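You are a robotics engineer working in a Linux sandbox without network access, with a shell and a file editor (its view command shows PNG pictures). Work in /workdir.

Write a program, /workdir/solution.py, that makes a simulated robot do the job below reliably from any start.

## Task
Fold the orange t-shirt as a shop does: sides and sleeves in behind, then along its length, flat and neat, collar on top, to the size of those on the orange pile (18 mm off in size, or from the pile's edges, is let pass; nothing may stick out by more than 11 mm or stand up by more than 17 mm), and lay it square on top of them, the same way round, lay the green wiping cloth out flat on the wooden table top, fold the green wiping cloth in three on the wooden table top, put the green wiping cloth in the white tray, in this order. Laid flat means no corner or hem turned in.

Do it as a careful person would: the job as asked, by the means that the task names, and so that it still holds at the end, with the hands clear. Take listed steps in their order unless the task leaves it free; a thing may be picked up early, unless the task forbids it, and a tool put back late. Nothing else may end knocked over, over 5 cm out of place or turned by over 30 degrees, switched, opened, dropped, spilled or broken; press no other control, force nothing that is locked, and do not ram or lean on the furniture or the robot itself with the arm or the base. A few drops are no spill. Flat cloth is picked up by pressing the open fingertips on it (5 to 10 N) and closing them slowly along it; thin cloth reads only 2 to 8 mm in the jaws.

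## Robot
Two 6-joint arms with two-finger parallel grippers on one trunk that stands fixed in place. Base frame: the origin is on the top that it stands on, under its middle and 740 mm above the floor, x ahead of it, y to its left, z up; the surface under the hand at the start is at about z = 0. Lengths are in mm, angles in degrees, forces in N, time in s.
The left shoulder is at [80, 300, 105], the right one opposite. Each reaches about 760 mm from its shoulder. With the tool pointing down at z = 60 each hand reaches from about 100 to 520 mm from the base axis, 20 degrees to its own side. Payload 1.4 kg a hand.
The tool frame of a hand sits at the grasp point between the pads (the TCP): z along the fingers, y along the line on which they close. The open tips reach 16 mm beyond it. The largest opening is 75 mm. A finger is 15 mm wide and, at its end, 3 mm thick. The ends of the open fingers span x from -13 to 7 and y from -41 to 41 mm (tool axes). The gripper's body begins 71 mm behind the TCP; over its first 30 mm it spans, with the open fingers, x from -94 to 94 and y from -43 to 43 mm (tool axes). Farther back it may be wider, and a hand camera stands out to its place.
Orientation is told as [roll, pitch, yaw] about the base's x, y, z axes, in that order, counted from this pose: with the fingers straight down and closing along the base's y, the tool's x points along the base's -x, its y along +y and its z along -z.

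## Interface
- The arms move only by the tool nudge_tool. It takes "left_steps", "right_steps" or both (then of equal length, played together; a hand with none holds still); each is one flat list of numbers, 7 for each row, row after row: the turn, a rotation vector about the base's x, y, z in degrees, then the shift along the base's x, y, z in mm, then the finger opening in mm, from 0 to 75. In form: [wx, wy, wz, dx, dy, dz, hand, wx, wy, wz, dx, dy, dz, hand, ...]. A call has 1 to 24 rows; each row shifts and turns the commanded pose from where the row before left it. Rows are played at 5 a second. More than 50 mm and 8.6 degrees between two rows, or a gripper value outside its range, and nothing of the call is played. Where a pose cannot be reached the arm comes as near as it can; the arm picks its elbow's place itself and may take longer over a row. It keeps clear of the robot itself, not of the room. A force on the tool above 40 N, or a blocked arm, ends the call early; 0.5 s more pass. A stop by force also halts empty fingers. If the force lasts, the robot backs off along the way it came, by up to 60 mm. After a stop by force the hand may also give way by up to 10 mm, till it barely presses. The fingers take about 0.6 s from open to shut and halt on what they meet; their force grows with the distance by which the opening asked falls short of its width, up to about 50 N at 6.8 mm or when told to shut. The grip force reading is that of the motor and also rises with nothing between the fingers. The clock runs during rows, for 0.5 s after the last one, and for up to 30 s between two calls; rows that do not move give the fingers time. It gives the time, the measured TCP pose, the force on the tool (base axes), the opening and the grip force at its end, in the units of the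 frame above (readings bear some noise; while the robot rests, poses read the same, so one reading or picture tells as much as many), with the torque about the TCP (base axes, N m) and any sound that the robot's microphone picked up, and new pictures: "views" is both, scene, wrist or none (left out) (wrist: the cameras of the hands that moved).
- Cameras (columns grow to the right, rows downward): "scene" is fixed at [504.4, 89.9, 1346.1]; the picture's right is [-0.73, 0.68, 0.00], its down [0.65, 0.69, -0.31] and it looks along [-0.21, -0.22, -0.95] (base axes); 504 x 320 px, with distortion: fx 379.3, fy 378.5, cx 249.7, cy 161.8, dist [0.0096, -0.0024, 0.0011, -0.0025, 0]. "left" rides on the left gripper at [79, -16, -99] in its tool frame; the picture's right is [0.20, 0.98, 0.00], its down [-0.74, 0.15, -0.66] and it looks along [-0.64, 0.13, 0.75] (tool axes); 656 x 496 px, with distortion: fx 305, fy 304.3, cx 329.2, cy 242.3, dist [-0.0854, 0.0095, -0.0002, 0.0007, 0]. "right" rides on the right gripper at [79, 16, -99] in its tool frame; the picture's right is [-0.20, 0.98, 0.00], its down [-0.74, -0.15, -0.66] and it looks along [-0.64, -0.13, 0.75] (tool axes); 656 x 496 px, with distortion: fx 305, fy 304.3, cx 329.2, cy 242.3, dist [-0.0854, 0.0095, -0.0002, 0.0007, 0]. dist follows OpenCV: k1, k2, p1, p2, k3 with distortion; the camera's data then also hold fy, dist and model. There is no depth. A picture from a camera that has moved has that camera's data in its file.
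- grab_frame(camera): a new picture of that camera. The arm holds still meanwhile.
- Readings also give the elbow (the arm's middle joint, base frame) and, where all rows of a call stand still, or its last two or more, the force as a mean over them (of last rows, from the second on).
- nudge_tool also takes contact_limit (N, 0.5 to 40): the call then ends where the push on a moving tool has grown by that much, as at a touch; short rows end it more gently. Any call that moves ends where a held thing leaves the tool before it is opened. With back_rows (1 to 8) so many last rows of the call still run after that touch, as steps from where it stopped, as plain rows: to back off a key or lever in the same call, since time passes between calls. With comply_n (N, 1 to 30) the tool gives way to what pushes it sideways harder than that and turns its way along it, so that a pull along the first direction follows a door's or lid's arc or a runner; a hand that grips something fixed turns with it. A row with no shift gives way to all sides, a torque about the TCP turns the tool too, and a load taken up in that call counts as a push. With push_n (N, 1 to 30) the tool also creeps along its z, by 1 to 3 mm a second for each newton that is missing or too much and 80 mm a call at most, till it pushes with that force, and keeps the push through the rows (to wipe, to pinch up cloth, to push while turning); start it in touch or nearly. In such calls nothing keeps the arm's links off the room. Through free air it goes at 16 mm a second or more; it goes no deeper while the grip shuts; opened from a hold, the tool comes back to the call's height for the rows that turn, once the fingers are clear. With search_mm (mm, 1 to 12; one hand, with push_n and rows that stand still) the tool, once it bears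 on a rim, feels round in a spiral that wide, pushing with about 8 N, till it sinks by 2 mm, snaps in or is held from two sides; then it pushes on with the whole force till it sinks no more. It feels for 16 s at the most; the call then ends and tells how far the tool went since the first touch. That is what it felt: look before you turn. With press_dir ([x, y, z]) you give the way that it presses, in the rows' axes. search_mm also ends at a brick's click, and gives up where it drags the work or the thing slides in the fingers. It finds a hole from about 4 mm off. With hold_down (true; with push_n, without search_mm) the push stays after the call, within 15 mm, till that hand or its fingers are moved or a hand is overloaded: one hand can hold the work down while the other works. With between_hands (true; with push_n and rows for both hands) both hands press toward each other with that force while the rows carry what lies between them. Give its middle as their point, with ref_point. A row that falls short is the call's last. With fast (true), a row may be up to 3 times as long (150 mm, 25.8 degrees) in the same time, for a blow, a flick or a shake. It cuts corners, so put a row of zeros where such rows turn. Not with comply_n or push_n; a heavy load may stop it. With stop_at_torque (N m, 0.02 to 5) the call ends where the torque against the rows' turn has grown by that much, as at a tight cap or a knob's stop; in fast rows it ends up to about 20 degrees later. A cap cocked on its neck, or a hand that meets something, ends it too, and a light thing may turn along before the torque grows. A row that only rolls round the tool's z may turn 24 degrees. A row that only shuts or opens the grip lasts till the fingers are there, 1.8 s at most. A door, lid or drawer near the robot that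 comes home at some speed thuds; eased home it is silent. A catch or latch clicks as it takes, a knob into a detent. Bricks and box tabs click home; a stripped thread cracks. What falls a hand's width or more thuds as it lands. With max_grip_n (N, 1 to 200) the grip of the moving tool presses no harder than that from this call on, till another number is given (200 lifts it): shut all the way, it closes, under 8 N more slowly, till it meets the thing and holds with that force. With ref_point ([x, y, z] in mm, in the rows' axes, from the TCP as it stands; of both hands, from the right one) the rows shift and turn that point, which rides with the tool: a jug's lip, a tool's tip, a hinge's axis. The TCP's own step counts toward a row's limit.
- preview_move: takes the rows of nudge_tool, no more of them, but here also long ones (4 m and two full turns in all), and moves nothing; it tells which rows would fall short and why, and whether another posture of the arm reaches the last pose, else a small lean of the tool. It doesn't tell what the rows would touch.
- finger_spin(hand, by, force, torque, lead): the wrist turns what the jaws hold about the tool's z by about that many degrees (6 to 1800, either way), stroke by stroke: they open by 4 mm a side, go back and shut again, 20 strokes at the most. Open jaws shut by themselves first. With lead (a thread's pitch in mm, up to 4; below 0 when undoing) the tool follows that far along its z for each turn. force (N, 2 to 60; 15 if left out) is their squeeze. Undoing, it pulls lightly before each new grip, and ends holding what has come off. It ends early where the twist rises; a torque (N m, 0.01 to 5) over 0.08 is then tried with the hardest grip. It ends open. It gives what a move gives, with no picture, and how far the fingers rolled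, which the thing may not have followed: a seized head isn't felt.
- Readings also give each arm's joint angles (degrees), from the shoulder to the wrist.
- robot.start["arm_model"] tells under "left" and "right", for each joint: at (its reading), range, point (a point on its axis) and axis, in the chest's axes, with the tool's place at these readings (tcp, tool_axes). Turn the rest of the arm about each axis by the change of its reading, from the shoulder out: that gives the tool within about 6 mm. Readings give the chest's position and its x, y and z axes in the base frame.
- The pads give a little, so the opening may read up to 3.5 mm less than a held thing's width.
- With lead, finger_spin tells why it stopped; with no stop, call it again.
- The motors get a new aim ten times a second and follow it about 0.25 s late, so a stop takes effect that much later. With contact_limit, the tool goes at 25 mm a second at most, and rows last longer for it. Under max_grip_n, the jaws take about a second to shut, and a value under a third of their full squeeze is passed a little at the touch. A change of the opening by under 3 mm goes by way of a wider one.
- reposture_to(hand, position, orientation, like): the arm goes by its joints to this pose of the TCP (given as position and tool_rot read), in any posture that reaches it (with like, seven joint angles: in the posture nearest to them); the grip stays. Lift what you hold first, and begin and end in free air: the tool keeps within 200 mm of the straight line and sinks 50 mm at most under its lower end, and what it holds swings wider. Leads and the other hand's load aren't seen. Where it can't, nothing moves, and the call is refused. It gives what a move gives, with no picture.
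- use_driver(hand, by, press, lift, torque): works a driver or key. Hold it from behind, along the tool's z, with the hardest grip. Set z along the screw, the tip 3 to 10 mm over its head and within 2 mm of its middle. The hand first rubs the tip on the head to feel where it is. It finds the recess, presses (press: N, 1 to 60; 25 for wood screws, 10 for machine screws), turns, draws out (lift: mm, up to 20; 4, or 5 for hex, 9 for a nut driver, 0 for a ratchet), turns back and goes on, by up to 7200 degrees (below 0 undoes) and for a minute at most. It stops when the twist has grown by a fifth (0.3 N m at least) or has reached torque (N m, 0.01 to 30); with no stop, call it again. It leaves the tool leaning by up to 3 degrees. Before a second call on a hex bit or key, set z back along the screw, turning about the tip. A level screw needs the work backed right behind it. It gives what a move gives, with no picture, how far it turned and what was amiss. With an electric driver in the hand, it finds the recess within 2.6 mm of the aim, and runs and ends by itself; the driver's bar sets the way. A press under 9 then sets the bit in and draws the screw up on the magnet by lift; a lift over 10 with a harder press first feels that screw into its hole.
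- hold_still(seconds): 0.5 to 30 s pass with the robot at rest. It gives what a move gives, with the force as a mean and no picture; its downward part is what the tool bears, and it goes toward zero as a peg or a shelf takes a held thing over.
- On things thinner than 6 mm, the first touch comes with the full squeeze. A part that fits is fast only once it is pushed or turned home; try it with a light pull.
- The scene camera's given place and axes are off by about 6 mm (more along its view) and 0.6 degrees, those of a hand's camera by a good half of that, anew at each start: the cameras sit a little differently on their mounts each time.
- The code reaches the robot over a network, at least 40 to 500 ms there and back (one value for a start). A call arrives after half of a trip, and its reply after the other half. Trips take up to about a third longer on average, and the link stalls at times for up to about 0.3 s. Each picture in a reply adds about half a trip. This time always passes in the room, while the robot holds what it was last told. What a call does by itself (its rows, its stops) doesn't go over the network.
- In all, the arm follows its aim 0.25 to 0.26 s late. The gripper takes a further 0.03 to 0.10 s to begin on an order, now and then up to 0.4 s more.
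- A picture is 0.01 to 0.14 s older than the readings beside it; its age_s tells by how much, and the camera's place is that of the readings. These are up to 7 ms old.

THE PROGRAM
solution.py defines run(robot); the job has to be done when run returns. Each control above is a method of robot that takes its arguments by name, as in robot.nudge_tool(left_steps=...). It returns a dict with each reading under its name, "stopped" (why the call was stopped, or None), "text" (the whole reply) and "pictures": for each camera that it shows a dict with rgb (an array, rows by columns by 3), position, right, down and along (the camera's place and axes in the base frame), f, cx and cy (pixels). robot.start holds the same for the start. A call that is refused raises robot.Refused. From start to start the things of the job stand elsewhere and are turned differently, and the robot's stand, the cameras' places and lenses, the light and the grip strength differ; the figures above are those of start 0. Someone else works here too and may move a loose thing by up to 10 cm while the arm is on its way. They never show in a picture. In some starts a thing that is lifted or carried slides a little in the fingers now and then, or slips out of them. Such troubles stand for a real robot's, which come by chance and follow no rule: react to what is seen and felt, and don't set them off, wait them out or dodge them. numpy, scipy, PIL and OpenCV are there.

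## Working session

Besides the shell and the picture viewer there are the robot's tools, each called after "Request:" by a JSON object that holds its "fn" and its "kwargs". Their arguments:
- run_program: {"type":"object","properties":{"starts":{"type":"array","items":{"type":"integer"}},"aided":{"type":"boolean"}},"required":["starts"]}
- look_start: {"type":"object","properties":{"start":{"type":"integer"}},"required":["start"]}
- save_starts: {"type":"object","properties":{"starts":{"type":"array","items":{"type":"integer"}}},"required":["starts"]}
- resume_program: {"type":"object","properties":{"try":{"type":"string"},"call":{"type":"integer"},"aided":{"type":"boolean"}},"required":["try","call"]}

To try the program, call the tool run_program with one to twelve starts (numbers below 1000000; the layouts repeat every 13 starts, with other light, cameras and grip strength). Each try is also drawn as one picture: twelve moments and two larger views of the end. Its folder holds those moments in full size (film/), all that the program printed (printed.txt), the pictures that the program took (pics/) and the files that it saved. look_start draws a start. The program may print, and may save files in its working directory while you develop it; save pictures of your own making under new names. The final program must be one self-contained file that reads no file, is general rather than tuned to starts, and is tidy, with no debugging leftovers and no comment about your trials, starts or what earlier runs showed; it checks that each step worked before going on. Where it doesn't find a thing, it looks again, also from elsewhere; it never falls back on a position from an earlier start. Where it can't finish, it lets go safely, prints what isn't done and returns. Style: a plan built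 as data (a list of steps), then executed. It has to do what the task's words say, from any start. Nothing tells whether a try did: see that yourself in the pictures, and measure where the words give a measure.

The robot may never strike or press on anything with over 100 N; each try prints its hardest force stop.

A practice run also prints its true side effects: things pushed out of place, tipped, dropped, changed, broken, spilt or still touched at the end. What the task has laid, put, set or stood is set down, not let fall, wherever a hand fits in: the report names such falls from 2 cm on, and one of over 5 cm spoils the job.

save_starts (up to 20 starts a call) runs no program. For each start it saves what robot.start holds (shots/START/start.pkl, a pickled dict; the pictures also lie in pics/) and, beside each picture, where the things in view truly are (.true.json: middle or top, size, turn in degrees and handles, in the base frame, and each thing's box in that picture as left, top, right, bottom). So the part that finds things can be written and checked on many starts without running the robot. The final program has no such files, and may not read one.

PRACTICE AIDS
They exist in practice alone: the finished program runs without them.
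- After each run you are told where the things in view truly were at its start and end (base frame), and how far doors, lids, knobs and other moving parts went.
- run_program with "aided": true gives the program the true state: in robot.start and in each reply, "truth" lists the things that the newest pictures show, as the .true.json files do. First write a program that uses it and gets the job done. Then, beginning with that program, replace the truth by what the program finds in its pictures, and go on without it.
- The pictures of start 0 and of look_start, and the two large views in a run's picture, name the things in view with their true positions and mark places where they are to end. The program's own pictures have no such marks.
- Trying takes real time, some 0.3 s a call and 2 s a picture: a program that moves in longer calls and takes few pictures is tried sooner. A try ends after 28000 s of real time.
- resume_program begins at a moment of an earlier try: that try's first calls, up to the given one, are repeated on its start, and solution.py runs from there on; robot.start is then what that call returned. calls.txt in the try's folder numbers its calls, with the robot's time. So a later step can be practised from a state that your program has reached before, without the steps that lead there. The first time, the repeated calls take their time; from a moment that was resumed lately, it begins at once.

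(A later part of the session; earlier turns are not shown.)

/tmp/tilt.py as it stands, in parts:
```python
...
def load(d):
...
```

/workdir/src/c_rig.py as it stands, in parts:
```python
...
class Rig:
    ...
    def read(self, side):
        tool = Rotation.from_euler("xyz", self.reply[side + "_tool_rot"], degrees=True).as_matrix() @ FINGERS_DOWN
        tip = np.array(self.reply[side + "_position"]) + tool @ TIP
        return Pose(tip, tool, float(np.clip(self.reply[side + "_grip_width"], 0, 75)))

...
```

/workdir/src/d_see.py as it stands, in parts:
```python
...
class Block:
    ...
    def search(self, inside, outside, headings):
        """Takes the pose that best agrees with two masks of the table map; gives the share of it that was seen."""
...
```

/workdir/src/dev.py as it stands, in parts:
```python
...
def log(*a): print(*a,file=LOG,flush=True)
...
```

```bash
cd /workdir; cat src/g_green.py src/dev.py; sed -n 26,42p src/e_hand.py
```

```text
# --------------------------------------------------------- the green cloth

CLOTH_LONG, CLOTH_SHORT = 378.0, 247.0
CLOTH_AREA = CLOTH_LONG * CLOTH_SHORT
MAT = Frame((385.0, -258.0), 18.0)
MAT_NEAR = -187.0
TRAY_OUTLINE = ((90, 155), (-90, 155))
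TRAY_RIM = 25.0
G = dict(inset=18.0, bite=14.0, outside=24.0, force=7.0, lead=2.5, thickness=1.5, scoop=6.0, drop=20.0, opening=40.0, slide=0.0,
         spin=0.5, roll=45.0, fold_drop=18.0)


class Tip:
    """A convex point of an outline; `square` says from 0 to 1 how much it looks like one of the cloth's own corners."""

    def __init__(self, xy, normal, angle=90.0, square=1.0):
        self.xy, self.normal, self.angle, self.square = xy, normal, angle, square


def tips_of(patch):
    ring = ndimage.gaussian_filter1d(patch.outline, 1.2, axis=0, mode="wrap")
    run = np.r_[0, np.cumsum(np.linalg.norm(np.diff(ring, axis=0), axis=1))]

    def at(offset):
        return np.column_stack([np.interp(run + offset, run, ring[:, k], period=run[-1] + 2) for k in (0, 1)])

    def angle(a, b):
        return np.degrees(np.arccos(np.clip((a * b).sum(1) / np.linalg.norm(a, axis=1) / np.linalg.norm(b, axis=1), -1, 1)))

    near, wide = angle(at(22) - ring, at(-22) - ring), angle(at(50) - at(10), at(-50) - at(-10))
    sharp = np.where(patch.distance((at(22) + at(-22)) / 2) < 0, near, 180)
    middle = (at(40) + at(-40)) / 2
    tips = []
    for k in np.nonzero((sharp < 145) & (sharp == ndimage.minimum_filter1d(sharp, 25, mode="wrap")))[0]:
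        square = math.exp(-(max(wide[k] - 92, 0) / 20) ** 2 - (max(85 - wide[k], 0) / 50) ** 2 - (max(near[k] - 106, 0) / 10) ** 2)
        tips.append(Tip(ring[k], heading_of(ring[k] - middle[k]), near[k], square))
    return tips


def green_in(picture):
    found = picture.patches("green", CLOTH_Z, 4000)
    return found[0] if found else None


def find_green(rig, job):
    """Looks at the green cloth with the right arm swung away from it."""
    def parking():
        return PARKED_AHEAD if job.green_at is None or job.green_at[1] < -470 else PARKED

    for _ in range(2):
        used = parking()
        cloth = seek(rig, green_in, "the green cloth", used)
        job.green_at = cloth.centre
        if parking() is used:
            break
    return cloth


def tip_grips(rig, side, tip, layers=1):
    """The pinches on a tip that the arm can make, as (cost, grip, the arm's skeleton), cheapest first."""
    arm, found = rig.arms[side], []
    start = tip.xy - G["inset"] * along(tip.normal)
    radial = arm.outward(start)
    if side == "left" and np.linalg.norm(start - rig.arms["right"].base[:2]) < 150:
        return found
    for heading in radial + np.arange(-112.5, 113, 7.5):
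        skew = wrap(heading + 90 - tip.normal, 180)
        grip = Grip(start, tip.normal + skew, G["bite"] + 3 * (layers - 1), wrap(heading), at_tip(tip.xy, tip.normal, G["inset"]),
                    G["outside"], G["thickness"] * layers, G["scoop"] + 2 * layers, force=G["force"], lead=G["lead"])
        jaws = rig.offsets.to_arm(side, grip.jaws)
        if abs(skew) > 50 or np.linalg.norm(jaws - arm.base[:2]) < 140 + 50 * max(math.cos(math.radians(heading - radial)), 0):
            continue
        tool, room = pinching_tool(rig, side, grip, [0])
        if room > 5:
            cost = abs(skew) + 0.9 * math.degrees(math.acos(min(-tool[2, 2], 1))) + 0.1 * abs(heading - radial)
            found.append((cost, grip, rig.skeleton(side, Pose(at_height(jaws, 20), tool))))
    return sorted(found, key=lambda choice: choice[0])


def pair_grips(choices):
    """The cheapest of both hands' choices that keep the arms apart; None if there are none."""
    for left, right in sorted(((a, b) for a in choices["left"] for b in choices["right"]), key=lambda pair: pair[0][0] + pair[1][0]):
        if spatial.distance.cdist(left[2], right[2]).min() > 118:
            return {"left": left[1], "right": right[1]}
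    return None


def edge_worth(cloth, left, right):
    """How much the line between two tips looks like a short, free edge of the cloth, which the hands can take from there."""
    line = Frame(right.xy, heading_of(left.xy - right.xy))
    span, across = np.linalg.norm(left.xy - right.xy), line.local(cloth.outline)[:, 1]
    slant = wrap(line.heading - 90 - MAT.heading)
    if not (-110 < slant < 85 and -50 < span - CLOTH_SHORT < 18):
        return -math.inf
    overhang, hollow = min(across.max(), -across.min()), cloth.distance(np.linspace(left.xy, right.xy, 9)[3:]).max()
    return left.square + right.square + math.exp(-((span - CLOTH_SHORT + 8) / 25) ** 2) - overhang / 50 - hollow / 50 - abs(slant) / 400


def short_edge(rig, cloth):
    """Grips on the two tips that most likely end a short edge; None if no pair is promising."""
    tips = tips_of(cloth)
    pairs = sorted(((edge_worth(cloth, a, b), a, b) for a in tips for b in tips if a is not b), key=lambda pair: -pair[0])
    for worth, *ends in pairs[:4]:
        if worth > 1.0:
            grips = pair_grips({side: tip_grips(rig, side, tip, 1 + (tip.square < 0.3)) for side, tip in zip(SIDES, ends)})
            log("pair", ends[0].xy, ends[1].xy, round(worth, 2), bool(grips))  #dev
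            if grips:
                return grips
    return None


def next_corner(rig, cloth, held):
    """A grip for the right hand on the corner that shares a short edge with the one in the left hand."""
    def misfit(tip):
        return abs(np.linalg.norm(tip.xy - held.jaws) - (CLOTH_SHORT - 25))

    left = [(0, held, rig.skeleton("left", rig.aim["left"]))]
    log("wings", held.jaws, [(t.xy.round().tolist(), round(np.linalg.norm(t.xy - held.jaws)), round(t.angle), round(t.square, 2)) for t in tips_of(cloth)])  #dev
    for tip in sorted((tip for tip in tips_of(cloth) if misfit(tip) < 45), key=lambda tip: misfit(tip) / 40 + tip.angle / 50 - tip.square):
        grips = pair_grips({"left": left, "right": tip_grips(rig, "right", tip, 1 + (tip.square < 0.3))})
        if grips:
            return grips["right"]
    raise Setback("the green cloth shows no corner next to the one in the hand")


def lay_by_two(rig, grips):
    """Lifts the cloth between both hands, draws it taut, and lays it out along the mat toward its far end."""
    starts = {side: rig.aim[side].tip[:2] for side in SIDES}
    across, centre = starts["left"] - starts["right"], (starts["left"] + starts["right"]) / 2
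    slant, width = wrap(heading_of(across) - 90 - MAT.heading), np.linalg.norm(across)
    spins = {}
    for side, sign in HANDED.items():
        grip, arm = grips[side], rig.arms[side]
        radial = arm.outward(MAT.place(150, 140 * sign))
        grip.heading = arm.outward(starts[side]) + wrap(grip.heading - arm.outward(starts[side]))
        wish = grip.heading - slant + wrap(MAT.heading + 60 * sign + 15 - grip.normal + slant)
        spins[side] = np.clip(wish, radial - 85, radial + 85) - grip.heading

    def poses(centre, z, width, share=1.0):
        frame, goals = Frame(centre, MAT.heading + slant * (1 - share)), {}
        for side, sign in HANDED.items():
            tool = held_tool(side, frame.heading, grips[side].heading + spins[side] * share - frame.heading, 10 * share)
            goals[side] = rig.tilted(side, frame.place(0, sign * width / 2), z, tool, 0)
        return goals

    def follow(rows, speed):
        carry(rig, {side: [row[side] for row in rows] for side in SIDES}, speed=speed)

    def course(width):
        """How far the cloth hangs down from hands that far apart, and where they begin and end to lay it."""
        depth = float(np.interp(width, (255, 295), (CLOTH_LONG - 15, CLOTH_SHORT - 15)))
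        return depth, *(rig.offsets.to_arm("right", MAT.place(u, 114 - width / 2)) for u in (-178, depth - 138))

    depth, first, last = course(width)
    follow([poses(centre + (first - centre) * ease(t), 25 + depth * min(1, 1.4 * t) ** 0.8, width, ease(t))
            for t in np.linspace(0, 1, 9)[1:]], 300)
    for _ in range(10):
        width += 14
        follow([poses(course(width)[1], depth + 25, width)], 150)
        reached = np.linalg.norm(rig.read("left").tip - rig.read("right").tip)
        log("taut", round(width), round(reached))  #dev
        if width - reached > 20 or reached > 420:
            break
    width = reached + 6
    depth, first, last = course(width)
    floor = G["drop"] + rig.contact("left", last)
    follow([poses(first + (last - first) * t, floor + (depth + 12 - floor) * (1 - t), width) for t in np.linspace(0, 1, 11)], 240)
    for side, grip in grips.items():
        grip.heading, grip.normal = grip.heading + spins[side], grip.normal + spins[side]
        grip.edge = rig.read(side).tip[:2] + rig.offsets.at(side, last)[0] + grip.bite * along(grip.normal)


def trail(rig, grip):
    """The right hand hangs the cloth from its grip and trails it over the table. Gives the cloth, its tail end and their length."""
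    length = math.hypot(CLOTH_LONG, CLOTH_SHORT)
    first, last = np.array([315.0, 0.0]), np.array([335.0, -505.0])
    carry(rig, {"right": [rig.pose("right", grip.pose.tip[:2], 120, grip.heading, 0)]}, speed=300)
    stop = rig.travel({"right": rig.pose("right", (grip.pose.tip[:2] + [420, -220]) / 2, length - 60, None, 0)})
    stop = stop or rig.travel({"right": rig.pose("right", first, length - 20, None, 0)})
    check(stop is None, stop)
    carry(rig, {"right": [rig.pose("right", first + (last - first) * t, 16 + (length - 36) * (1 - t) ** 1.1, None, 0)
                          for t in np.linspace(0, 1, 9)[1:]]}, speed=300)
    grip.heading = rig.arms["right"].outward(last)
    grip.normal = grip.heading - 90
    kite = green_in(rig.look("scene"))
    check(kite is not None, "the trailed cloth is not in sight")
    head = rig.read("right").tip[:2] + rig.offsets.at("right", last)[0]
    end = kite.outline[np.argmax(np.linalg.norm(kite.outline - head, axis=1))]
    behind = kite.points[np.linalg.norm(kite.points - end, axis=1) < 55].mean(axis=0)
    log("tail", end, round(np.linalg.norm(end - head)))  #dev
    return kite, Tip(end, heading_of(end - behind)), np.linalg.norm(end - head)


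def take_heap(rig, cloth):
    """The right hand takes the sharpest tip of a heap, or else its middle."""
    choices = [(tip, *options[0]) for tip in tips_of(cloth) if tip.xy[1] > -700
               for options in [tip_grips(rig, "right", tip, 3)] if options]
    if choices:
        grip = min(choices, key=lambda c: c[0].angle - 0.25 * np.linalg.norm(c[0].xy - cloth.centre) + 0.1 * c[1])[2]
        close_on(rig, cloth, {"right": grip}, False)
        if rig.read("right").opening > HELD:
            return grip
        let_go(rig, {"right": grip.normal}, 22, 8)
    middle = cloth.points[np.argmin(cloth.distance(cloth.points))]
    heading = rig.arms["right"].outward(middle)
    grip = Grip(middle, heading + 90, 25, heading, lambda points: None, outside=25, thickness=0, force=G["force"], lead=G["lead"])
    pinch(rig, cloth, {"right": grip}, False)
    return grip


def take_tail(rig, side, kite, tail):
    options = tip_grips(rig, side, tail, 3)
    check(options, "the green cloth's tail is out of reach")
    pinch(rig, kite, {side: options[0][1]}, False)
    return options[0][1]


def open_up(rig, cloth):
    """Gets hold of the ends of a short edge.

    The tail of the trailed cloth is a corner; trailed from there, its tail is the opposite corner. Laid out from both of
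    these, the cloth shows its other two.
    """
    grip = take_heap(rig, cloth)
    for enough in (398, 385, 0):
        kite, tail, length = trail(rig, grip)
        if length > enough:
            break
        let_go(rig, {"right": -90})
        grip = take_tail(rig, "right", kite, tail)
    held = take_tail(rig, "left", kite, tail)
    lay_by_two(rig, {"left": held, "right": grip})
    let_go(rig, {"right": -90}, 40, 10)
    rig.park({"right": PARKED["right"]})
    cloth = green_in(rig.look("scene"))
    check(cloth is not None, "the green cloth is not in sight")
    grip = next_corner(rig, cloth, held)
    pinch(rig, cloth, {"right": grip}, False)
    return {"left": held, "right": grip}


def draw_near(rig, job):
    """Both hands press on the near end of the laid cloth and draw it toward the robot, which unrolls its far corners."""
    cloth = find_green(rig, job)
    frame, length, width = box_frame(cloth, MAT.heading)
    u, v = MAT.local(frame.place(-length / 2, 0))
    log("draw near", round(u), round(v), round(frame.heading), round(length), round(width), round(cloth.area / CLOTH_AREA, 2))  #dev
    if u > MAT_NEAR + 20 and cloth.area > 0.85 * CLOTH_AREA and length > width + 60:
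        most = 0.35 * (u - MAT_NEAR)
        goal = Frame(MAT.place(MAT_NEAR, v - np.clip(v, -most, most)), frame.heading + np.clip(MAT.heading - frame.heading, -5, 5))
        slide(rig, {side: [frame.place(42 - length / 2, sign * (width / 2 - 38)), goal.place(42, sign * (width / 2 - 38))]
                    for side, sign in HANDED.items()})


def lay_flat(rig, job):
    """Hangs the cloth from the corners of a short edge and draws it out on the mat."""
    cloth = find_green(rig, job)
    log("green", cloth.centre, round(cloth.area / CLOTH_AREA, 2), [(t.xy.round().tolist(), round(t.angle), round(t.square, 2)) for t in tips_of(cloth)])  #dev
    grips = short_edge(rig, cloth) if cloth.area > 0.42 * CLOTH_AREA else None
    job.green_at = MAT.origin
    if grips:
        pinch(rig, cloth, grips, False)
    lay_by_two(rig, grips or open_up(rig, cloth))
    let_go(rig, {side: MAT.heading + 45 * sign for side, sign in HANDED.items()}, G["opening"], G["slide"])
    draw_near(rig, job)


def lies_in_thirds(rig, job, thirds):
    """Whether the cloth lies on the mat as an oblong of its full width and so many thirds of its length, with whole corners."""
    cloth = find_green(rig, job)
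    frame, length, width = box_frame(cloth, MAT.heading)
    gaps = cloth.distance([frame.place(u * length / 2, v * width / 2) for u in (-1, 1) for v in (-1, 1)])
    near, aside = MAT.local(frame.place(-length / 2, 0))
    log("thirds", thirds, round(near), round(aside), round(frame.heading), round(length), round(width), round(cloth.area / length / width, 3), gaps)  #dev
    slack = 11 if thirds == 3 else 22
    return (abs(length - CLOTH_LONG * thirds / 3) < slack + 8 and abs(width - CLOTH_SHORT) < slack + 4 and gaps.max() < slack
            and cloth.area > (1 - slack / 200) * length * width
            and near > MAT_NEAR - 35 and abs(aside) < 70 and abs(frame.heading - MAT.heading) < 25)


def fold_third(rig, job, thirds):
    """Folds a third of the cloth's length over from its near end; so many thirds lie open before."""
    cloth = find_green(rig, job)
    frame, length, width = box_frame(cloth, MAT.heading)
    choices = {}
    for side, sign in HANDED.items():
        diagonal = frame.heading + 135 * sign
        choices[side] = tip_grips(rig, side, Tip(cloth.outermost(diagonal), diagonal), 4 - thirds)
    grips = pair_grips(choices)
    check(grips, "the corners of the green cloth are out of reach")
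    pinch(rig, cloth, grips)
    line = frame.place(length / thirds - length / 2 - 2, 0)
    shift = np.clip(MAT_NEAR - MAT.local(frame.place(-length / 2, 0))[0], -140, 0) * frame.axes[0]

    def pose(side, t):
        grip = grips[side]
        flap, radial = (line - grip.jaws) @ frame.axes[0], rig.arms[side].outward(line)
        heading = radial + wrap(grip.heading - radial)
        spin = np.clip(heading - 2 * G["spin"] * wrap(grip.normal - frame.heading - 180), radial - 105, radial + 105) - heading
        tool = held_tool(side, frame.heading, heading - frame.heading + spin * ease(t), 10 * t)
        tool = turn(at_height(frame.axes[1], 0), G["roll"] * min(1, 1.5 * ease(t))) @ tool
        xy = grip.pose.tip[:2] + shift + (2 * flap - 6) * ease(t) * frame.axes[0]
        return rig.tilted(side, xy, rig.contact(side, xy) + 8 + (G["fold_drop"] - 8) * t + 0.7 * flap * math.sin(math.pi * t), tool, 0)

    carry(rig, {side: [pose(side, t) for t in np.linspace(0, 1, 12)] for side in SIDES}, speed=150)
    settle(rig, {side: pose(side, 1) for side in SIDES})
    let_go(rig, dict.fromkeys(SIDES, frame.heading), 24, 45)
    [wrist(rig, s, "ffreed") for s in SIDES]  #dev


def find_tray(rig):
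    tray, xy = Block("white", TRAY_OUTLINE, 0.0, TRAY_RIM), TABLE.points()
    within = (xy[..., 0] > 90) & (xy[..., 1] < 440) & (np.linalg.norm(xy - rig.arms["left"].base[:2], axis=2) < 600)

    def tray_in(picture):
        white = picture.mapped(picture.score["white"] > 0, 20)
        if tray.search(white & within, picture.mapped(picture.wood, 20) & ~white, np.arange(-44, 45, 4)) < 0.35:
            return None
        align(tray, [Sighting(picture, "white")])
        return tray

    return seek(rig, tray_in, "the tray")


def into_tray(rig, job):
    """Both hands lift the folded cloth by its near edge and draw it out in the tray."""
    def tool(side, heading):
        return tool_axes(heading - 90 * HANDED[side], 18, -25 * HANDED[side])

    job.tray, cloth = find_tray(rig), find_green(rig, job)
    frame, length, _ = box_frame(cloth, MAT.heading)
    grips = {}
    for side, sign in HANDED.items():
        edge = on_edge(frame.place(-length / 2, sign * 72), frame.heading + 180)(cloth.outline)
        check(edge is not None, "the green cloth has no straight edge to take it by")
        grips[side] = Grip(edge, frame.heading + 180, 24, frame.heading - 90 * sign, outside=10, thickness=5, lean=18,
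                           force=G["force"], lead=G["lead"])
    berth = Berth(job.tray, 4.0, TRAY_RIM + 4, tool, (0.0, -4.0))
    berth.survey(rig, 35, 72)
    pinch(rig, cloth, grips)
    hand_over(rig, grips, frame, length, berth, 6, 14)
    let_go(rig, dict.fromkeys(SIDES, job.tray.frame.heading), 26, 14)
    inspect_tray(rig, job)  #dev


def is_in_tray(rig, job):
    """Whether the green cloth lies wholly inside the tray's rim, about as large as when it was folded."""
    if job.tray is None:
        return False
    cloth = seek(rig, green_in, "the green cloth", PARKED_RIGHT)
    beyond = (np.abs(job.tray.frame.local(cloth.outline)) - [job.tray.length / 2, job.tray.width / 2]).max()
    log("beyond the tray", round(beyond), round(3 * cloth.area / CLOTH_AREA, 2))  #dev
    return beyond < 8 and cloth.area < 0.45 * CLOTH_AREA


# ---- development helpers
import pickle, time, os
from PIL import Image
class Spy:
    def __init__(self, robot):
        self._r=robot; self.start=robot.start; self.Refused=robot.Refused; self.log=[]; self.rig=None; self.t0=time.time(); self.n=0
    def __getattr__(self,name):
        f=getattr(self._r,name)
        def g(**kw):
            t=time.time(); r=f(**kw); self.n+=1
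            e={k:v for k,v in r.items() if k not in ('pictures',)}
            e['name']=name; e['kw']=kw; e['wall']=time.time()-t; e['n']=self.n
            e['pictures']={c:{k:v for k,v in p.items() if k!='rgb'} for c,p in r.get('pictures',{}).items()}
            if self.rig: e['aim']={s:(p.tip.copy(),p.tool.copy(),p.opening) for s,p in self.rig.aim.items()}
            self.log.append(e); pickle.dump(self.log,open('log.pkl','wb'))
            return r
        return g
LOG=open('log.txt','a')
def log(*a): print(*a,file=LOG,flush=True)
def begin(robot):
    np.set_printoptions(precision=1,suppress=True,linewidth=200)
    spy=Spy(robot); rig=Rig(spy); spy.rig=rig
    if robot.start['clock']>0:
        for s in SIDES:
            if robot.start[s+'_gripper_force']>10: rig.aim[s].opening=0.0
    return rig
def show(rig,tag,sides=SIDES):
    out=f"{rig.robot.n:3d} {tag:8s} t={rig.reply['clock']:.1f}"
    for s in sides:
        m=rig.read(s); a=rig.aim[s]
        out+=f" |{s[0]} {m.tip} err{m.tip-a.tip} rot{turn_between(a.tool,m.tool)} F{np.array(rig.reply[s+'_force'])} w{rig.reply[s+'_grip_width']}"
    log(out,rig.reply['stopped'] or '',*[l for l in rig.reply['text'].splitlines() if 'out of reach' in l])
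def truth(rig,name='orange t-shirt'):
    for t in rig.reply.get('truth',[]):
        if t['name']==name: return t
TOP=Grid((-50,760),(450,-760)[::-1],1.5)
def snap(rig,tag,cam='scene',z=2):
    return rig.look(cam)
def save_top(rig,c,tag,z=2):
    Image.fromarray(TOP.draw(c,c.rgb,z,cv2.INTER_CUBIC)).save(f'top_{rig.robot.n:03d}_{tag}.png')

def which(robot):
    import glob
    p=robot.start['pictures']['scene']['position']
    return int(min(CAMS,key=lambda k:np.linalg.norm(np.array(CAMS[k])-p)))
CAMS={0: [504.4, 89.9, 1346.1], 1: [657.8, 113.0, 1298.2], 2: [538.9, 39.7, 1346.7], 3: [221.1, 33.4, 1367.3], 4: [371.0, 203.2, 1333.9], 5: [231.8, 300.6, 1301.3], 6: [-83.5, 68.6, 1317.0], 7: [182.2, 162.7, 1345.7], 8: [295.8, 113.9, 1351.2], 9: [238.7, -38.4, 1376.9], 10: [242.8, -23.6, 1384.8], 11: [586.4, 89.8, 1326.5], 12: [473.3, -31.8, 1370.1], 13: [461.3, 89.8, 1353.7], 14: [414.0, 115.2, 1352.2], 15: [185.5, 184.8, 1338.6], 16: [258.2, -22.1, 1375.0], 17: [376.7, 205.4, 1329.9], 18: [323.6, 127.8, 1357.2], 19: [261.7, 149.4, 1353.6], 20: [201.1, 102.3, 1362.0], 21: [164.5, 70.5, 1359.2], 22: [216.5, 106.3, 1353.1], 23: [347.6, 185.0, 1341.0], 24: [416.5, 158.6, 1342.9], 25: [482.9, 178.9, 1326.6], 26: [125.7, 239.5, 1317.8], 27: [359.0, 260.8, 1313.8], 28: [257.8, 142.1, 1353.8], 29: [18.8, 227.9, 1297.1], 30: [507.2, 139.2, 1332.9], 31: [293.5, 139.6, 1355.1], 32: [393.2, 206.7, 1331.2], 33: [217.7, 83.1, 1367.0], 34: [246.1, 135.0, 1347.4], 35: [255.8, 132.2, 1347.1], 36: [252.5, 170.5, 1347.2], 37: [257.2, -9.7, 1384.2], 38: [331.2, 185.3, 1342.0], 39: [373.1, 159.1, 1347.9]}

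def wrist(rig,side,tag):
    c=rig.look(side); Image.fromarray(c.rgb).save(f'w_{rig.robot.n:03d}_{tag}.png'); return c
def report(rig,c):
    save_top(rig,c,'s',3)
    for name in (['orange t-shirt'] if PHASE[0]=='shirt' else ['green wiping cloth']):
        T=truth(rig,name)
        if T: log('TRUTH',rig.robot.n,rig.reply['clock'],{k:v for k,v in T.items() if k in('centre','top_z','own_corners','neck','lies_open')})
PHASE=['shirt']; SEE=False
def inspect_pile(rig,job):
    F=job.pile.frame; [wrist(rig,s,'freed') for s in SIDES]
    rig.park({'right':-40})
    rig.travel({'left':rig.pose('left',F.place(-60,0),230,None,75,lean=30)}); c=wrist(rig,'left','piletop')
    rig.travel({'left':rig.pose('left',F.place(-170,60),100,None,75,lean=30)})
    rig.travel({'left':Pose(at_height(F.place(-130,30),120),tool_axes(-10,55),75)}); wrist(rig,'left','pilenear')
    rig.travel({'right':rig.pose('right',F.place(-40,-200),120,60,75)})
    rig.travel({'right':rig.tilted('right',F.place(-20,-170),30,tool_axes(70,30),75)}); wrist(rig,'right','pileside')
    rig.travel({'right':rig.pose('right',F.place(-60,-250),120,40,75)})
def inspect_tray(rig,job):
    rig.park({'right':-40}); rig.travel({'left':rig.pose('left',job.tray.frame.place(30,0),170,-10,75,lean=20)}); wrist(rig,'left','tray')
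def profile(P,F,us=(40,100,170,250,330,410,465)):
    return [[int(round(side_of(P,F,u,sg))) for u in us] for sg in (1,-1)]
def clearance(p): return (p.tcp+HULL@p.tool.T)[:,2].min()
def dump(rig):
    s='right'; A=rig.pose(s,(420,-250),3,0,60)
    rig.travel({s:A.shifted(30*UP)}); rig.move({s:[rig.pressing(s,A,6),rig.pressing(s,A.shifted(.1*UP,0),6)]},grip_speed=80)
    rig.travel({s:rig.pose(s,(560,-250),380,None,0)}); rig.travel({s:rig.pose(s,(800,-290),230,None,0)}); rig.move({s:[rig.aim[s].shifted(UP,60)]},grip_speed=200)
    rig.travel({s:rig.pose(s,(500,-300),200,None,60)})
    for picture in rig.views(parking):
        found = finder(picture)
        if found is not None:
            return found
        log("not found", what)  #dev
    raise Setback(what + " is not in sight")


def on_edge(xy, normal):
    """Finds the edge that faces `normal` near a point."""
    frame = Frame(xy, normal)

    def locate(points):
        local = frame.local(points)
        near = local[(np.abs(local[:, 1]) < 14) & (np.abs(local[:, 0]) < 30), 0]
        return frame.place(np.median(near), 0) if len(near) >= 5 else None
    return locate
```

```bash
cd /workdir; cat src/a_kin.py; cat tools/phase.py; ls runs | tail -15; ls tools
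```

```text
import math
from functools import partial
from typing import Callable, NamedTuple

import cv2
import numpy as np
from scipy import ndimage, optimize, spatial
from scipy.spatial.transform import Rotation

SIDES = ("left", "right")
UP = np.array([0.0, 0.0, 1.0])


# ---------------------------------------------------------------- geometry

def unit(v):
    v = np.asarray(v, float)
    return v / max(np.linalg.norm(v), 1e-9)


def heading_of(v):
    return math.degrees(math.atan2(v[1], v[0]))


def along(heading):
    return np.array([math.cos(math.radians(heading)), math.sin(math.radians(heading))])


def wrap(angle, period=360.0):
    return (angle + period / 2) % period - period / 2


def at_height(xy, z):
    return np.array([xy[0], xy[1], z], float)


def turn(axis, degrees):
    return Rotation.from_rotvec(unit(axis) * math.radians(degrees)).as_matrix()


def turn_between(a, b):
    """Rotation vector in degrees that takes the axes a to the axes b."""
    return Rotation.from_matrix(b @ a.T).as_rotvec(degrees=True)


FINGERS_DOWN = np.diag([-1.0, 1.0, -1.0])


def tool_axes(heading, lean=0.0, roll=0.0):
    """Fingers down, closing across `heading`; the tips lean toward it, and roll toward its left."""
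    return turn(UP, heading) @ turn([1, 0, 0], roll) @ turn([0, 1, 0], -lean) @ FINGERS_DOWN


# -------------------------------------------------------------- kinematics

TIP = np.array([-3.0, 0.0, 16.0])


class Arm:
    """Closed-form model of one arm. Poses are those of the point between the fingertips."""

    JOINTS = (0, 1, 3, 4, 5, 6)
    STIFFNESS = np.array([80.0, 80.0, 80.0, 10.0, 10.0, 10.0])

    def __init__(self, side, start):
        model = start["arm_model"][side]
        points = np.array(model["point"]) + np.array(start["chest position"])
        axes = np.array(model["tool_axes"]).T
        self.mirror = np.diag([1.0, -1.0 if side == "left" else 1.0, 1.0])
        self.base = np.array([points[0][0], points[0][1], points[1][2]])
        self.offset = np.linalg.norm(points[1][:2] - points[0][:2])
        self.upper = np.linalg.norm(points[3] - points[1])
        self.fore = np.linalg.norm(points[4] - points[3])
        fore = points[4] - points[3]
        self.crook = model["at"][1] + model["at"][3] - math.degrees(math.atan2(np.hypot(*fore[:2]), fore[2]))
        wrist = points[6] + axes[:, 2] * ((points[5] - points[6]) @ axes[:, 2])
        self.link = np.linalg.norm(wrist - points[4])
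        tcp = np.array(model["tcp"]) + np.array(start["chest position"])
        self.hand = axes.T @ (tcp - wrist) * [1, 0, 1] + TIP
        self.limits = np.array([model["range"][j] for j in self.JOINTS], float)

    def frames(self, q):
        """Points on the six joint axes, the axes, the tip and the tool's axes."""
        a1, a2, a3, a4, a5, a6 = np.radians(q)
        out = np.array([math.cos(a1), math.sin(a1), 0.0])
        across = np.array([-math.sin(a1), math.cos(a1), 0.0])
        ray = lambda angle: math.sin(angle) * out + math.cos(angle) * UP
        shoulder = self.offset * out
        elbow = shoulder + self.upper * ray(a2)
        knuckle = elbow + self.fore * ray(a2 + a3 - math.radians(self.crook))
        wrist = knuckle + self.link * ray(a2 + a3 + a4)
        z = math.sin(a5) * ray(a2 + a3 + a4) + math.cos(a5) * across
        hinge = ray(a2 + a3 + a4 + math.pi / 2)
        x = math.cos(a6) * hinge + math.sin(a6) * np.cross(z, hinge)
        m = self.mirror
        tool = np.column_stack([m @ x, np.cross(m @ z, m @ x), m @ z])
        points = np.array([0 * UP, shoulder, elbow, knuckle, wrist, wrist]) @ m + self.base
        axes = np.array([UP, across, across, across, hinge, z]) @ m * m[1, 1]
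        return points, axes, points[4] + tool @ self.hand, tool

    def solve(self, tip, tool):
        """Joint angles for a pose, and the margin (degrees, or mm of stretch) that the first five joints have left."""
        m = self.mirror
        wrist = m @ (tip - tool @ self.hand - self.base)
        x, z = m @ tool[:, 0], m @ tool[:, 2]
        a1 = math.atan2(wrist[1], wrist[0])
        out = np.array([math.cos(a1), math.sin(a1), 0.0])
        across = np.array([-math.sin(a1), math.cos(a1), 0.0])
        pitch = math.atan2(z @ out, z[2]) % (2 * math.pi)
        a5 = math.acos(np.clip(z @ across, -1, 1))
        hinge = math.cos(pitch) * out - math.sin(pitch) * UP
        a6 = math.atan2(x @ np.cross(z, hinge), x @ hinge)
        r = wrist @ out - self.link * math.sin(pitch) - self.offset
        h = wrist[2] - self.link * math.cos(pitch)
        span = math.hypot(r, h)
        bend = math.acos(np.clip((span ** 2 - self.upper ** 2 - self.fore ** 2) / (2 * self.upper * self.fore), -1, 1))
        a2 = math.atan2(r, h) - math.atan2(self.fore * math.sin(bend), self.upper + self.fore * math.cos(bend))
        a3 = bend + math.radians(self.crook)
        q = np.degrees([a1, a2, a3, pitch - a2 - a3, a5, a6])
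        room = np.minimum(q - self.limits[:, 0], self.limits[:, 1] - q)
        return q, min(room[:5].min(), self.upper + self.fore - span)

    def jacobian(self, q):
        points, axes, tip, _ = self.frames(q)
        return np.vstack([np.cross(axes, tip - points).T / 1000, axes.T])

    def pushing(self, tip, tool, force):
        """The pose to command so that the soft joints, held at the given pose, push with `force`."""
        q, _ = self.solve(tip, tool)
        torque = self.jacobian(q)[:3].T @ force
        return self.frames(q + np.degrees(torque / self.STIFFNESS))[2:]

    def easy_lean(self, tip, heading, roll=0.0, least=0.0, most=90.0, margin=8.0):
        """The smallest lean from `least` on at which the pose is reached with a margin, else the best one."""
        leans = np.arange(least, most + 0.1, 2.0)
        margins = np.array([self.solve(tip, tool_axes(heading, lean, roll))[1] for lean in leans])
        return leans[np.argmax(np.minimum(margins, margin))]

    def eased(self, tip, tool, margin=6.0):
        """The tool's axes, tilted away from the shoulder no more than the arm needs to get there."""
        hand, ray, best, most = unit(tool @ self.hand), unit(tip - self.base), tool, -math.inf
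        for tilt in np.arange(0, math.degrees(math.acos(min(hand @ ray, 1))) + 1, 1.5):
            tilted = turn(np.cross(hand, ray), tilt) @ tool
            if tilt and (tip - tilted @ self.hand - self.base)[:2] @ unit(ray[:2]) < 60:
                break
            room = self.solve(tip, tilted)[1]
            if room >= margin:
                return tilted
            if room > most:
                best, most = tilted, room
        return best

    def nearest(self, tip, tool, margin=2.5):
        """The pose itself if it is within reach, else one close to it that is."""
        tool = self.eased(tip, tool, margin)
        q, room = self.solve(tip, tool)
        low, high = self.limits[:, 0] + margin, self.limits[:, 1] - margin
        if room >= margin and low[5] <= q[5] <= high[5]:
            return tip, tool
        low[2] = self.crook + 11
        return self.frames(np.clip(q, low, high))[2:]

    def outward(self, point):
        return heading_of(np.asarray(point)[:2] - self.base[:2])
import sys,glob,re,os
from PIL import Image, ImageDraw
# phase.py RUN shirt|green W COLS box starts...
run,ph,w,cols=sys.argv[1],sys.argv[2],int(sys.argv[3]),int(sys.argv[4]); x0,x1,y0,y1=map(float,sys.argv[5].split(','))
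box=[int(v/1.5) for v in (450-y1,760-x1,450-y0,760-x0)]; h=int(w*(box[3]-box[1])/(box[2]-box[0])); cells=[]
skip=int(os.environ.get('SKIP',0)); mx=int(os.environ.get('MAX',99))
for s in sys.argv[6:]:
    d=f'/workdir/runs/{run}_start{s}'; t=open(d+'/log.txt').read()
    m=re.search(r'STEP lay the green cloth out flat call (\d+)',t); g=int(m.group(1)) if m else 9999
    m=re.search(r'STEP '+os.environ.get('FROM','')+r'.*? call (\d+)',t); f0=int(m.group(1)) if m else 0
    fs=[f for f in sorted(glob.glob(d+'/top_*.png')) if (int(f.split('top_')[1][:3])>=g)==(ph=='green') and int(f.split('top_')[1][:3])>=f0][skip:skip+mx]
    cells+=fs+[None]*(-len(fs)%cols)
W=Image.new('RGB',(w*cols,h*(len(cells)//cols)))
for k,f in enumerate(cells):
    if f:
        im=Image.open(f).crop(box).resize((w,h),Image.LANCZOS)
        ImageDraw.Draw(im).text((3,3),f.split('/')[-2][9:]+' '+f.split('/')[-1][4:-4],fill=(0,0,255)); W.paste(im,(w*(k%cols),h*(k//cols)))
W.save('/workdir/v/a.png'); print(W.size)
018_start7
018_start8
018_start9
019_start0
019_start1
019_start10
019_start11
019_start2
019_start3
019_start4
019_start5
019_start6
019_start7
019_start8
019_start9
build.sh
col.py
crops.py
flex.py
grips.py
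lib.py
mock.py
mont.py
phase.py
pick.py
pinches.py
reach.py
seq.py
sum.sh
t1.py
t2.py
t3.py
t4.py
t5.py
t6.py
t7.py
t8.py
t9.py
tops.py
txt.py
wr.py
```

```bash
cd /workdir; MAX=10 python tools/phase.py 019 green 190 10 50,740,-720,60 0 1 2 4 8 11
```

```text
(1900, 1008)
```

View /workdir/v/a.png

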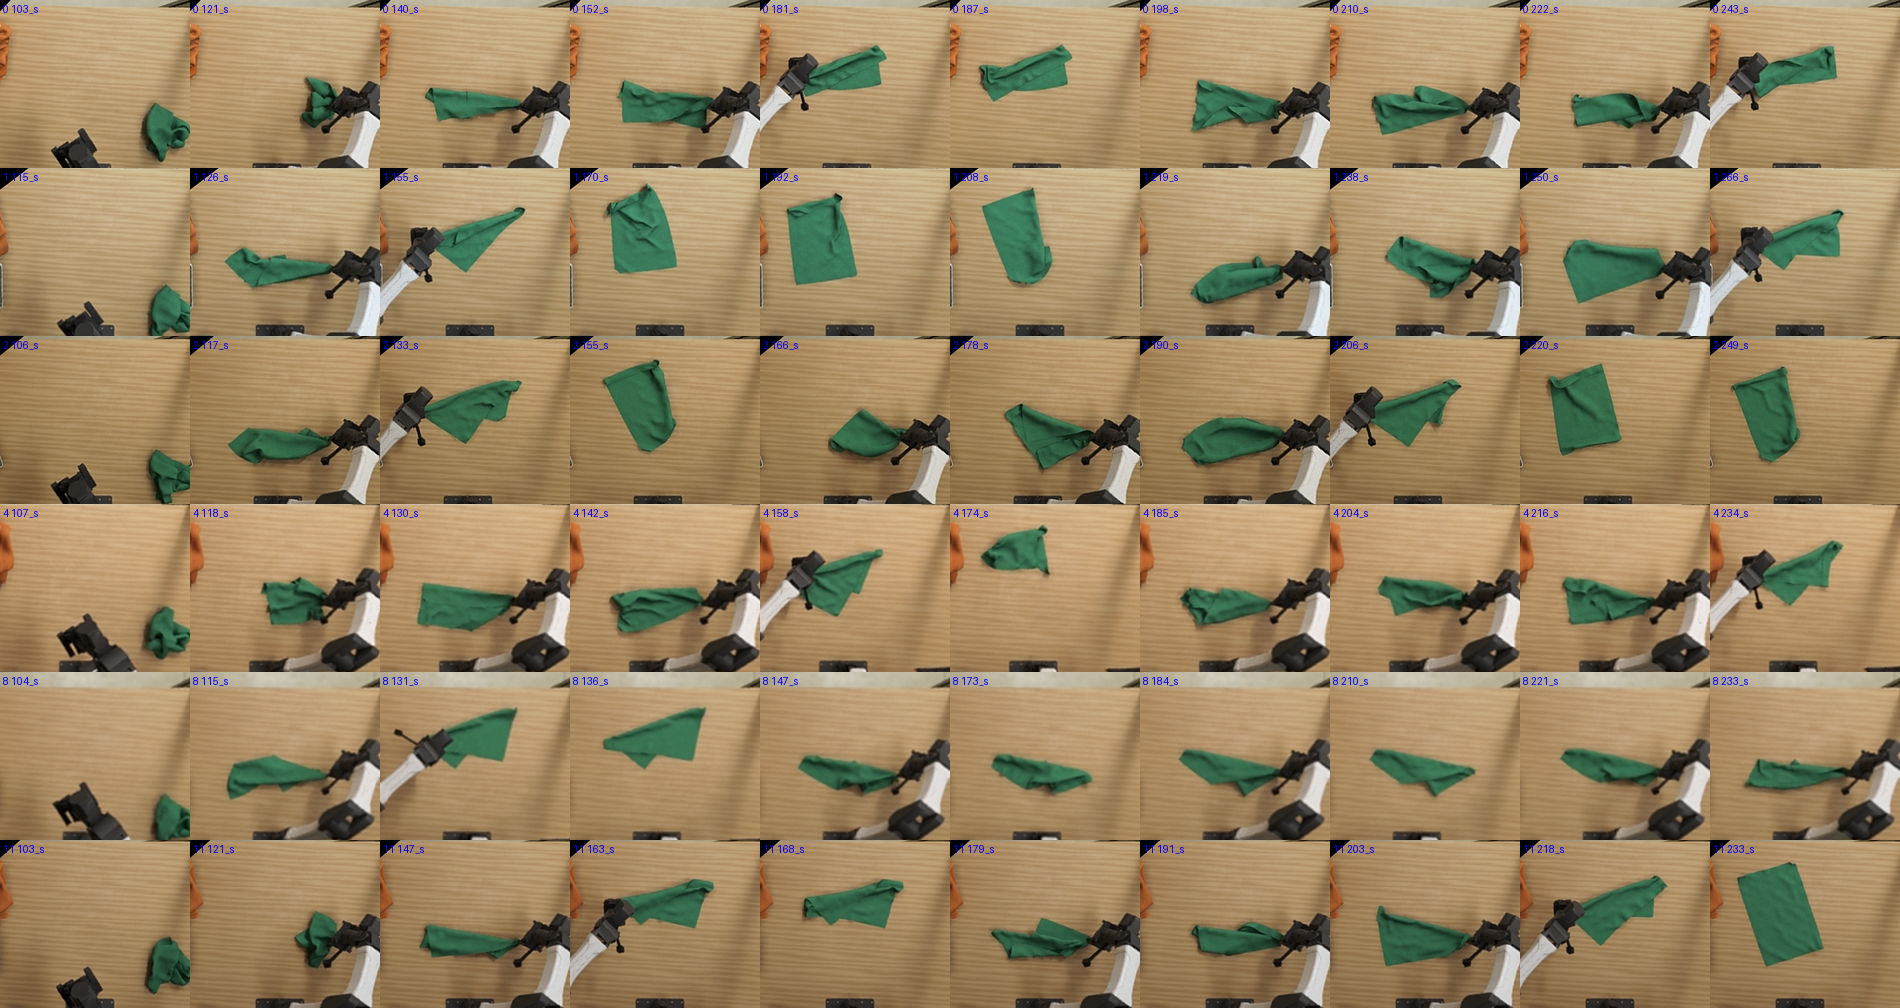

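```bash
cd /workdir; cat > tools/timing.py <<'E'
import pickle,sys,numpy as np
L=pickle.load(open(f'runs/{sys.argv[1]}_start{sys.argv[2]}/log.pkl','rb'))
t=0; rows=0; tot={}
for e in L[:int(sys.argv[3])]:
    dt=e['clock']-t; t=e['clock']
    n=len(e['kw'].get('left_steps') or e['kw'].get('right_steps') or [])//7
    a=tot.setdefault(e['name'],[0,0,0,0]); a[0]+=1; a[1]+=dt; a[2]+=n*0.2; a[3]+=e['wall']
print({k:np.round(v,1).tolist() for k,v in tot.items()},t)
E
python tools/timing.py 019 4 105; python tools/timing.py 019 11 100; grep -n "block\|jaws\|packet\|TRUTH" runs/019_start4/log.txt | sed -n 1,26p | cut -c1-420
```

```text
2:TRUTH 2 2.0 {'centre': [441.0, -249.0, 2.0], 'top_z': 7.0, 'own_corners': [[701.0, -67.0, 2.0], [701.0, -431.0, 3.0], [314.0, -524.0, 3.0], [314.0, 26.0, 3.0]], 'lies_open': 1.0, 'neck': [217.0, -249.0, 2.0]}
12:TRUTH 10 15.7 {'centre': [441.0, -275.0, 6.0], 'top_z': 51.0, 'own_corners': [[701.0, -157.0, 8.0], [701.0, -431.0, 3.0], [313.0, -523.0, 2.0], [317.0, -279.0, 35.0]], 'lies_open': 0.82, 'neck': [218.0, -247.0, 2.0]}
15:TRUTH 12 17.1 {'centre': [440.0, -279.0, 5.0], 'top_z': 46.0, 'own_corners': [[695.0, -166.0, 7.0], [701.0, -431.0, 3.0], [313.0, -523.0, 2.0], [310.0, -293.0, 29.0]], 'lies_open': 0.8, 'neck': [219.0, -247.0, 2.0]}
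19:TRUTH 17 24.4 {'centre': [441.0, -279.0, 4.0], 'top_z': 26.0, 'own_corners': [[695.0, -166.0, 7.0], [701.0, -431.0, 3.0], [313.0, -523.0, 2.0], [313.0, -300.0, 13.0]], 'lies_open': 0.8, 'neck': [219.0, -247.0, 2.0]}
30:TRUTH 25 38.2 {'centre': [441.0, -253.0, 8.0], 'top_z': 52.0, 'own_corners': [[695.0, -166.0, 7.0], [693.0, -346.0, 10.0], [317.0, -244.0, 52.0], [315.0, -301.0, 10.0]], 'lies_open': 0.57, 'neck': [221.0, -254.0, 2.0]}
33:TRUTH 29 44.3 {'centre': [441.0, -251.0, 7.0], 'top_z': 27.0, 'own_corners': [[695.0, -166.0, 7.0], [692.0, -343.0, 12.0], [311.0, -204.0, 18.0], [313.0, -302.0, 9.0]], 'lies_open': 0.56, 'neck': [221.0, -254.0, 2.0]}
38:TRUTH 33 53.8 {'centre': [434.0, -213.0, 7.0], 'top_z': 26.0, 'own_corners': [[654.0, -68.0, 7.0], [699.0, -236.0, 11.0], [298.0, -201.0, 18.0], [324.0, -296.0, 9.0]], 'lies_open': 0.56, 'neck': [223.0, -271.0, 2.0]}
40:packet [ 446. -190.] 16.4 486 204 0.98
52:jaws {'left': array([46.6, 85.8]), 'right': array([ 41. , -81.2])} 0.022036169442124276
58:TRUTH 50 77.1 {'centre': [572.0, -160.0, 13.0], 'top_z': 42.0, 'own_corners': [[681.0, -74.0, 7.0], [703.0, -243.0, 11.0], [577.0, -138.0, 5.0], [606.0, -174.0, 9.0]], 'lies_open': 0.29, 'neck': [683.0, -141.0, 6.0]}
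59:packet [ 578.  -139.5] 10.3 240 223 0.91
60:packet [ 578.  -139.5] 10.3 240 223 0.91
62:packet [ 578.  -139.5] 10.3 240 223 0.91
71:TRUTH 61 106.9 {'centre': [454.0, -157.0, 12.0], 'top_z': 43.0, 'own_corners': [[344.0, -253.0, 8.0], [317.0, -79.0, 8.0], [448.0, -182.0, 5.0], [417.0, -146.0, 9.0]], 'lies_open': 0.29, 'neck': [349.0, -186.0, 6.0]}
72:packet [ 442.5 -134.4] -153.1 278 201 0.86
74:packet [ 442.5 -134.4] -153.1 278 201 0.86
76:block [574.2 152.6   1.4] [554.  155.3   2.2] [{'name': 'folded orange t-shirt', 'centre': [566.0, 133.0, 31.0], 'size': [215.0, 244.0, 21.0], 'yaw': 94.0, 'tilt': 0, 'foot_top_z': [21.0, 41.0]}]
95:jaws {'left': array([116.,  32.]), 'right': array([  79.4, -100.3])} hang 237
97:TRUTH 82 136.0 {'centre': [403.0, -205.0, 217.0], 'top_z': 325.0, 'own_corners': [[386.0, -276.0, 87.0], [359.0, -130.0, 89.0], [425.0, -219.0, 169.0], [411.0, -193.0, 169.0]], 'lies_open': 0.11, 'neck': [387.0, -220.0, 124.0]}
101:TRUTH 88 145.7 {'centre': [552.0, 117.0, 54.0], 'top_z': 96.0, 'own_corners': [[425.0, 63.0, 12.0], [441.0, 213.0, 41.0], [509.0, 106.0, 46.0], [510.0, 121.0, 53.0]], 'lies_open': 0.26, 'neck': [450.0, 121.0, 48.0]}
103:TRUTH 105 165.1 {'centre': [554.0, 114.0, 53.0], 'top_z': 90.0, 'own_corners': [[426.0, 64.0, 15.0], [443.0, 213.0, 43.0], [511.0, 106.0, 46.0], [512.0, 121.0, 53.0]], 'lies_open': 0.29, 'neck': [454.0, 122.0, 49.0]}
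106:TRUTH 107 167.9 {'centre': [200.0, -637.0, 19.0], 'top_z': 60.0, 'own_corners': [[201.0, -751.0, 8.0], [160.0, -697.0, 1.0], [101.0, -624.0, 1.0], [304.0, -678.0, 1.0]], 'lies_open': 0.27}
117:TRUTH 118 185.2 {'centre': [352.0, -412.0, 10.0], 'top_z': 39.0, 'own_corners': [[374.0, -248.0, 3.0], [244.0, -292.0, 1.0], [267.0, -460.0, 5.0], [405.0, -397.0, 1.0]], 'lies_open': 0.4}
127:TRUTH 130 203.3 {'centre': [324.0, -308.0, 5.0], 'top_z': 27.0, 'own_corners': [[331.0, -492.0, 15.0], [309.0, -397.0, 1.0], [247.0, -110.0, 2.0], [350.0, -140.0, 13.0]], 'lies_open': 0.57}
137:TRUTH 142 222.4 {'centre': [326.0, -289.0, 9.0], 'top_z': 43.0, 'own_corners': [[376.0, -177.0, 5.0], [220.0, -164.0, 2.0], [333.0, -495.0, 19.0], [274.0, -380.0, 1.0]], 'lies_open': 0.49}
157:TRUTH 158 248.9 {'centre': [441.0, -275.0, 8.0], 'top_z': 38.0, 'own_corners': [[431.0, -105.0, 1.0], [277.0, -274.0, 1.0], [554.0, -459.0, 9.0], [370.0, -364.0, 1.0]], 'lies_open': 0.53}Traceback (most recent call last):
  File "/workdir/tools/timing.py", line 5, in <module>
    dt=e['clock']-t; t=e['clock']
       ~^^^^^^^^^
KeyError: 'clock'
Traceback (most recent call last):
  File "/workdir/tools/timing.py", line 5, in <module>
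    dt=e['clock']-t; t=e['clock']
       ~^^^^^^^^^
KeyError: 'clock'
```

```bash
cd /workdir; for s in 0 1 2 4 7 8 11; do echo == $s; grep -A3 "^block" runs/019_start$s/log.txt | head -3 | sed -e "s/'box.*//" | cut -c1-260; done
```

```text
== 0
block [544.5 133.5  -6.5] [525.8 154.4  -9.6] [{'name': 'folded orange t-shirt', 'centre': [555.0, 129.0, 31.0], 'size': [215.0, 244.0, 21.0], 'yaw': 83.0, 'tilt': 0, 'foot_top_z': [21.0, 41.0]}]
reg left [659.4 181.1  84.4] pred [-11.4  20.5] 14 [-23.7  17.1 -11.5  -0.5   8.7   3.5] 0.52
reg right [638.7  23.2  85.3] pred [-14.   14.6] 8 [-7.4 13.6 -6.4  3.2  1.3  5.3] 0.79
== 1
block [531.5 161.7  11.6] [501.2 162.8  10. ] [{'name': 'folded orange t-shirt', 'centre': [523.0, 164.0, 31.0], 'size': [215.0, 244.0, 21.0], 'yaw': 100.0, 'tilt': 0, 'foot_top_z': [21.0, 41.0]}]
reg left [596.1 257.3  89. ] pred [13.3  0.9] 14 [ 24.7  -4.6 -12.7  -6.9   3.4   0.8] 0.37
reg right [635.  108.5  88.1] pred [ 8.9 -3.7] 8 [ 8.3 -2.1 -8.4  4.1  1.4  3.9] 0.74
== 2
block [568.  221.    2.2] [530.7 238.4   2.1] [{'name': 'folded orange t-shirt', 'centre': [573.0, 219.0, 10.0], 'size': [215.0, 244.0, 21.0], 'yaw': 91.0, 'tilt': 0, 'foot_top_z': [-2.0, 22.0]}]
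reg left [674.  287.9 101. ] pred [-8.5 15.4] 16 [-34.4 -11.7 -16.8  -3.2   8.1   6.1] 0.54
reg right [672.5 123.6  84. ] pred [-8.6 19.8] 9 [ 4.2 26.  -6.2  3.4  0.2  0. ] 0.96
== 4
block [574.2 152.6   1.4] [554.  155.3   2.2] [{'name': 'folded orange t-shirt', 'centre': [566.0, 133.0, 31.0], 'size': [215.0, 244.0, 21.0], 'yaw': 94.0, 'tilt': 0, 'foot_top_z': [21.0, 41.0]}]
reg left [664.4 212.8  87.7] pred [ 5.3 19. ] 14 [  1.2  17.6 -12.   -5.5   6.2  -1.5] 0.35
reg right [666.5  59.7  85.4] pred [ 2.6 12.1] 10 [ 7.6 12.3 -8.3  4.9  1.2  4.7] 0.59
== 7
block [587.7 184.2   3. ] [545.1 211.9  -2.3] [{'name': 'folded orange t-shirt', 'centre': [574.0, 187.0, 31.0], 'size': [215.0, 244.0, 21.0], 'yaw': 94.0, 'tilt': 0, 'foot_top_z': [21.0, 41.0]}]
reg left [668.9 256.   85.2] pred [ 3.6 12.4] 15 [  4.1  17.8 -16.3  -1.5   6.2  -1.3] 0.42
reg right [680.   86.3  89.2] pred [ 4.2 19.8] 9 [ 9.3 14.6 -6.4  3.1 -1.2  1.7] 1.0
== 8
block [500.8 215.7  -0.8] [479.7 230.7  -0.7] [{'name': 'folded orange t-shirt', 'centre': [500.0, 212.0, 31.0], 'size': [215.0, 244.0, 21.0], 'yaw': 91.0, 'tilt': 0, 'foot_top_z': [21.0, 41.0]}]
reg left [588.8 276.1  86.4] pred [ 7.6 18.2] 14 [ 4.4  6.3 -7.5  1.5  5.2  0.1] 0.51
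reg right [591.8 123.4  87.3] pred [ 0.5 11.9] 8 [ 3.6 14.3 -7.4  3.   3.3  6.5] 0.7
== 11
block [550.8 143.8   5.8] [519.4 139.7   3.5] [{'name': 'folded orange t-shirt', 'centre': [548.0, 145.0, 31.0], 'size': [215.0, 244.0, 21.0], 'yaw': 94.0, 'tilt': 0, 'foot_top_z': [21.0, 41.0]}]
reg left [635.8 242.1  84.7] pred [-1.3 -8.4] 14 [ 2.8 -2.4 -8.9 -4.   5.  -1. ] 0.43
reg right [659.   81.8  96.9] pred [-3.2 -8.3] 9 [ -0.8 -10.   -8.6   5.    1.    4. ] 0.54
```

```bash
cd /workdir; sed -i "s/    dt=e\['clock'\]-t; t=e\['clock'\]/    dt=e.get('clock',t)-t; t=e.get('clock',t)/" tools/timing.py; python tools/timing.py 019 4 88; cat > /tmp/pk.py <<'E'
import pickle,sys,glob,re
from PIL import Image
def pics(run,s):
    d=f'/workdir/runs/{run}_start{s}'; L=pickle.load(open(d+'/log.pkl','rb'))
    fs=sorted(glob.glob(d+'/pics/*.png')); g=[e for e in L if e['name']=='grab_frame']
    return d,L,{e['n']:(e,fs[3+k]) for k,e in enumerate(g) if 3+k<len(fs)}
if __name__=='__main__':
    out=[]
    for s in (0,4,7,11):
        d,L,P=pics('019',s); t=open(d+'/log.txt').read()
        n=int(re.search(r'(\d+) survey',t).group(1))
        out+=[P[n+1][1],P[n+2][1]]
    print(out)
    W=Image.new('RGB',(480*4,363*2))
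    for k,f in enumerate(out): W.paste(Image.open(f).rotate(180).resize((480,363)),(480*(k%4),363*(k//4)))
    W.save('/workdir/v/a.png')
E
python /tmp/pk.py
```

```text
{'nudge_tool': [61.0, 145.7, 78.2, 1055.1], 'grab_frame': [27.0, 0.0, 0.0, 71.8]} 145.7
['/workdir/runs/019_start0/pics/080_left.png', '/workdir/runs/019_start0/pics/081_right.png', '/workdir/runs/019_start4/pics/077_left.png', '/workdir/runs/019_start4/pics/078_right.png', '/workdir/runs/019_start7/pics/081_left.png', '/workdir/runs/019_start7/pics/082_right.png', '/workdir/runs/019_start11/pics/080_left.png', '/workdir/runs/019_start11/pics/081_right.png']
```

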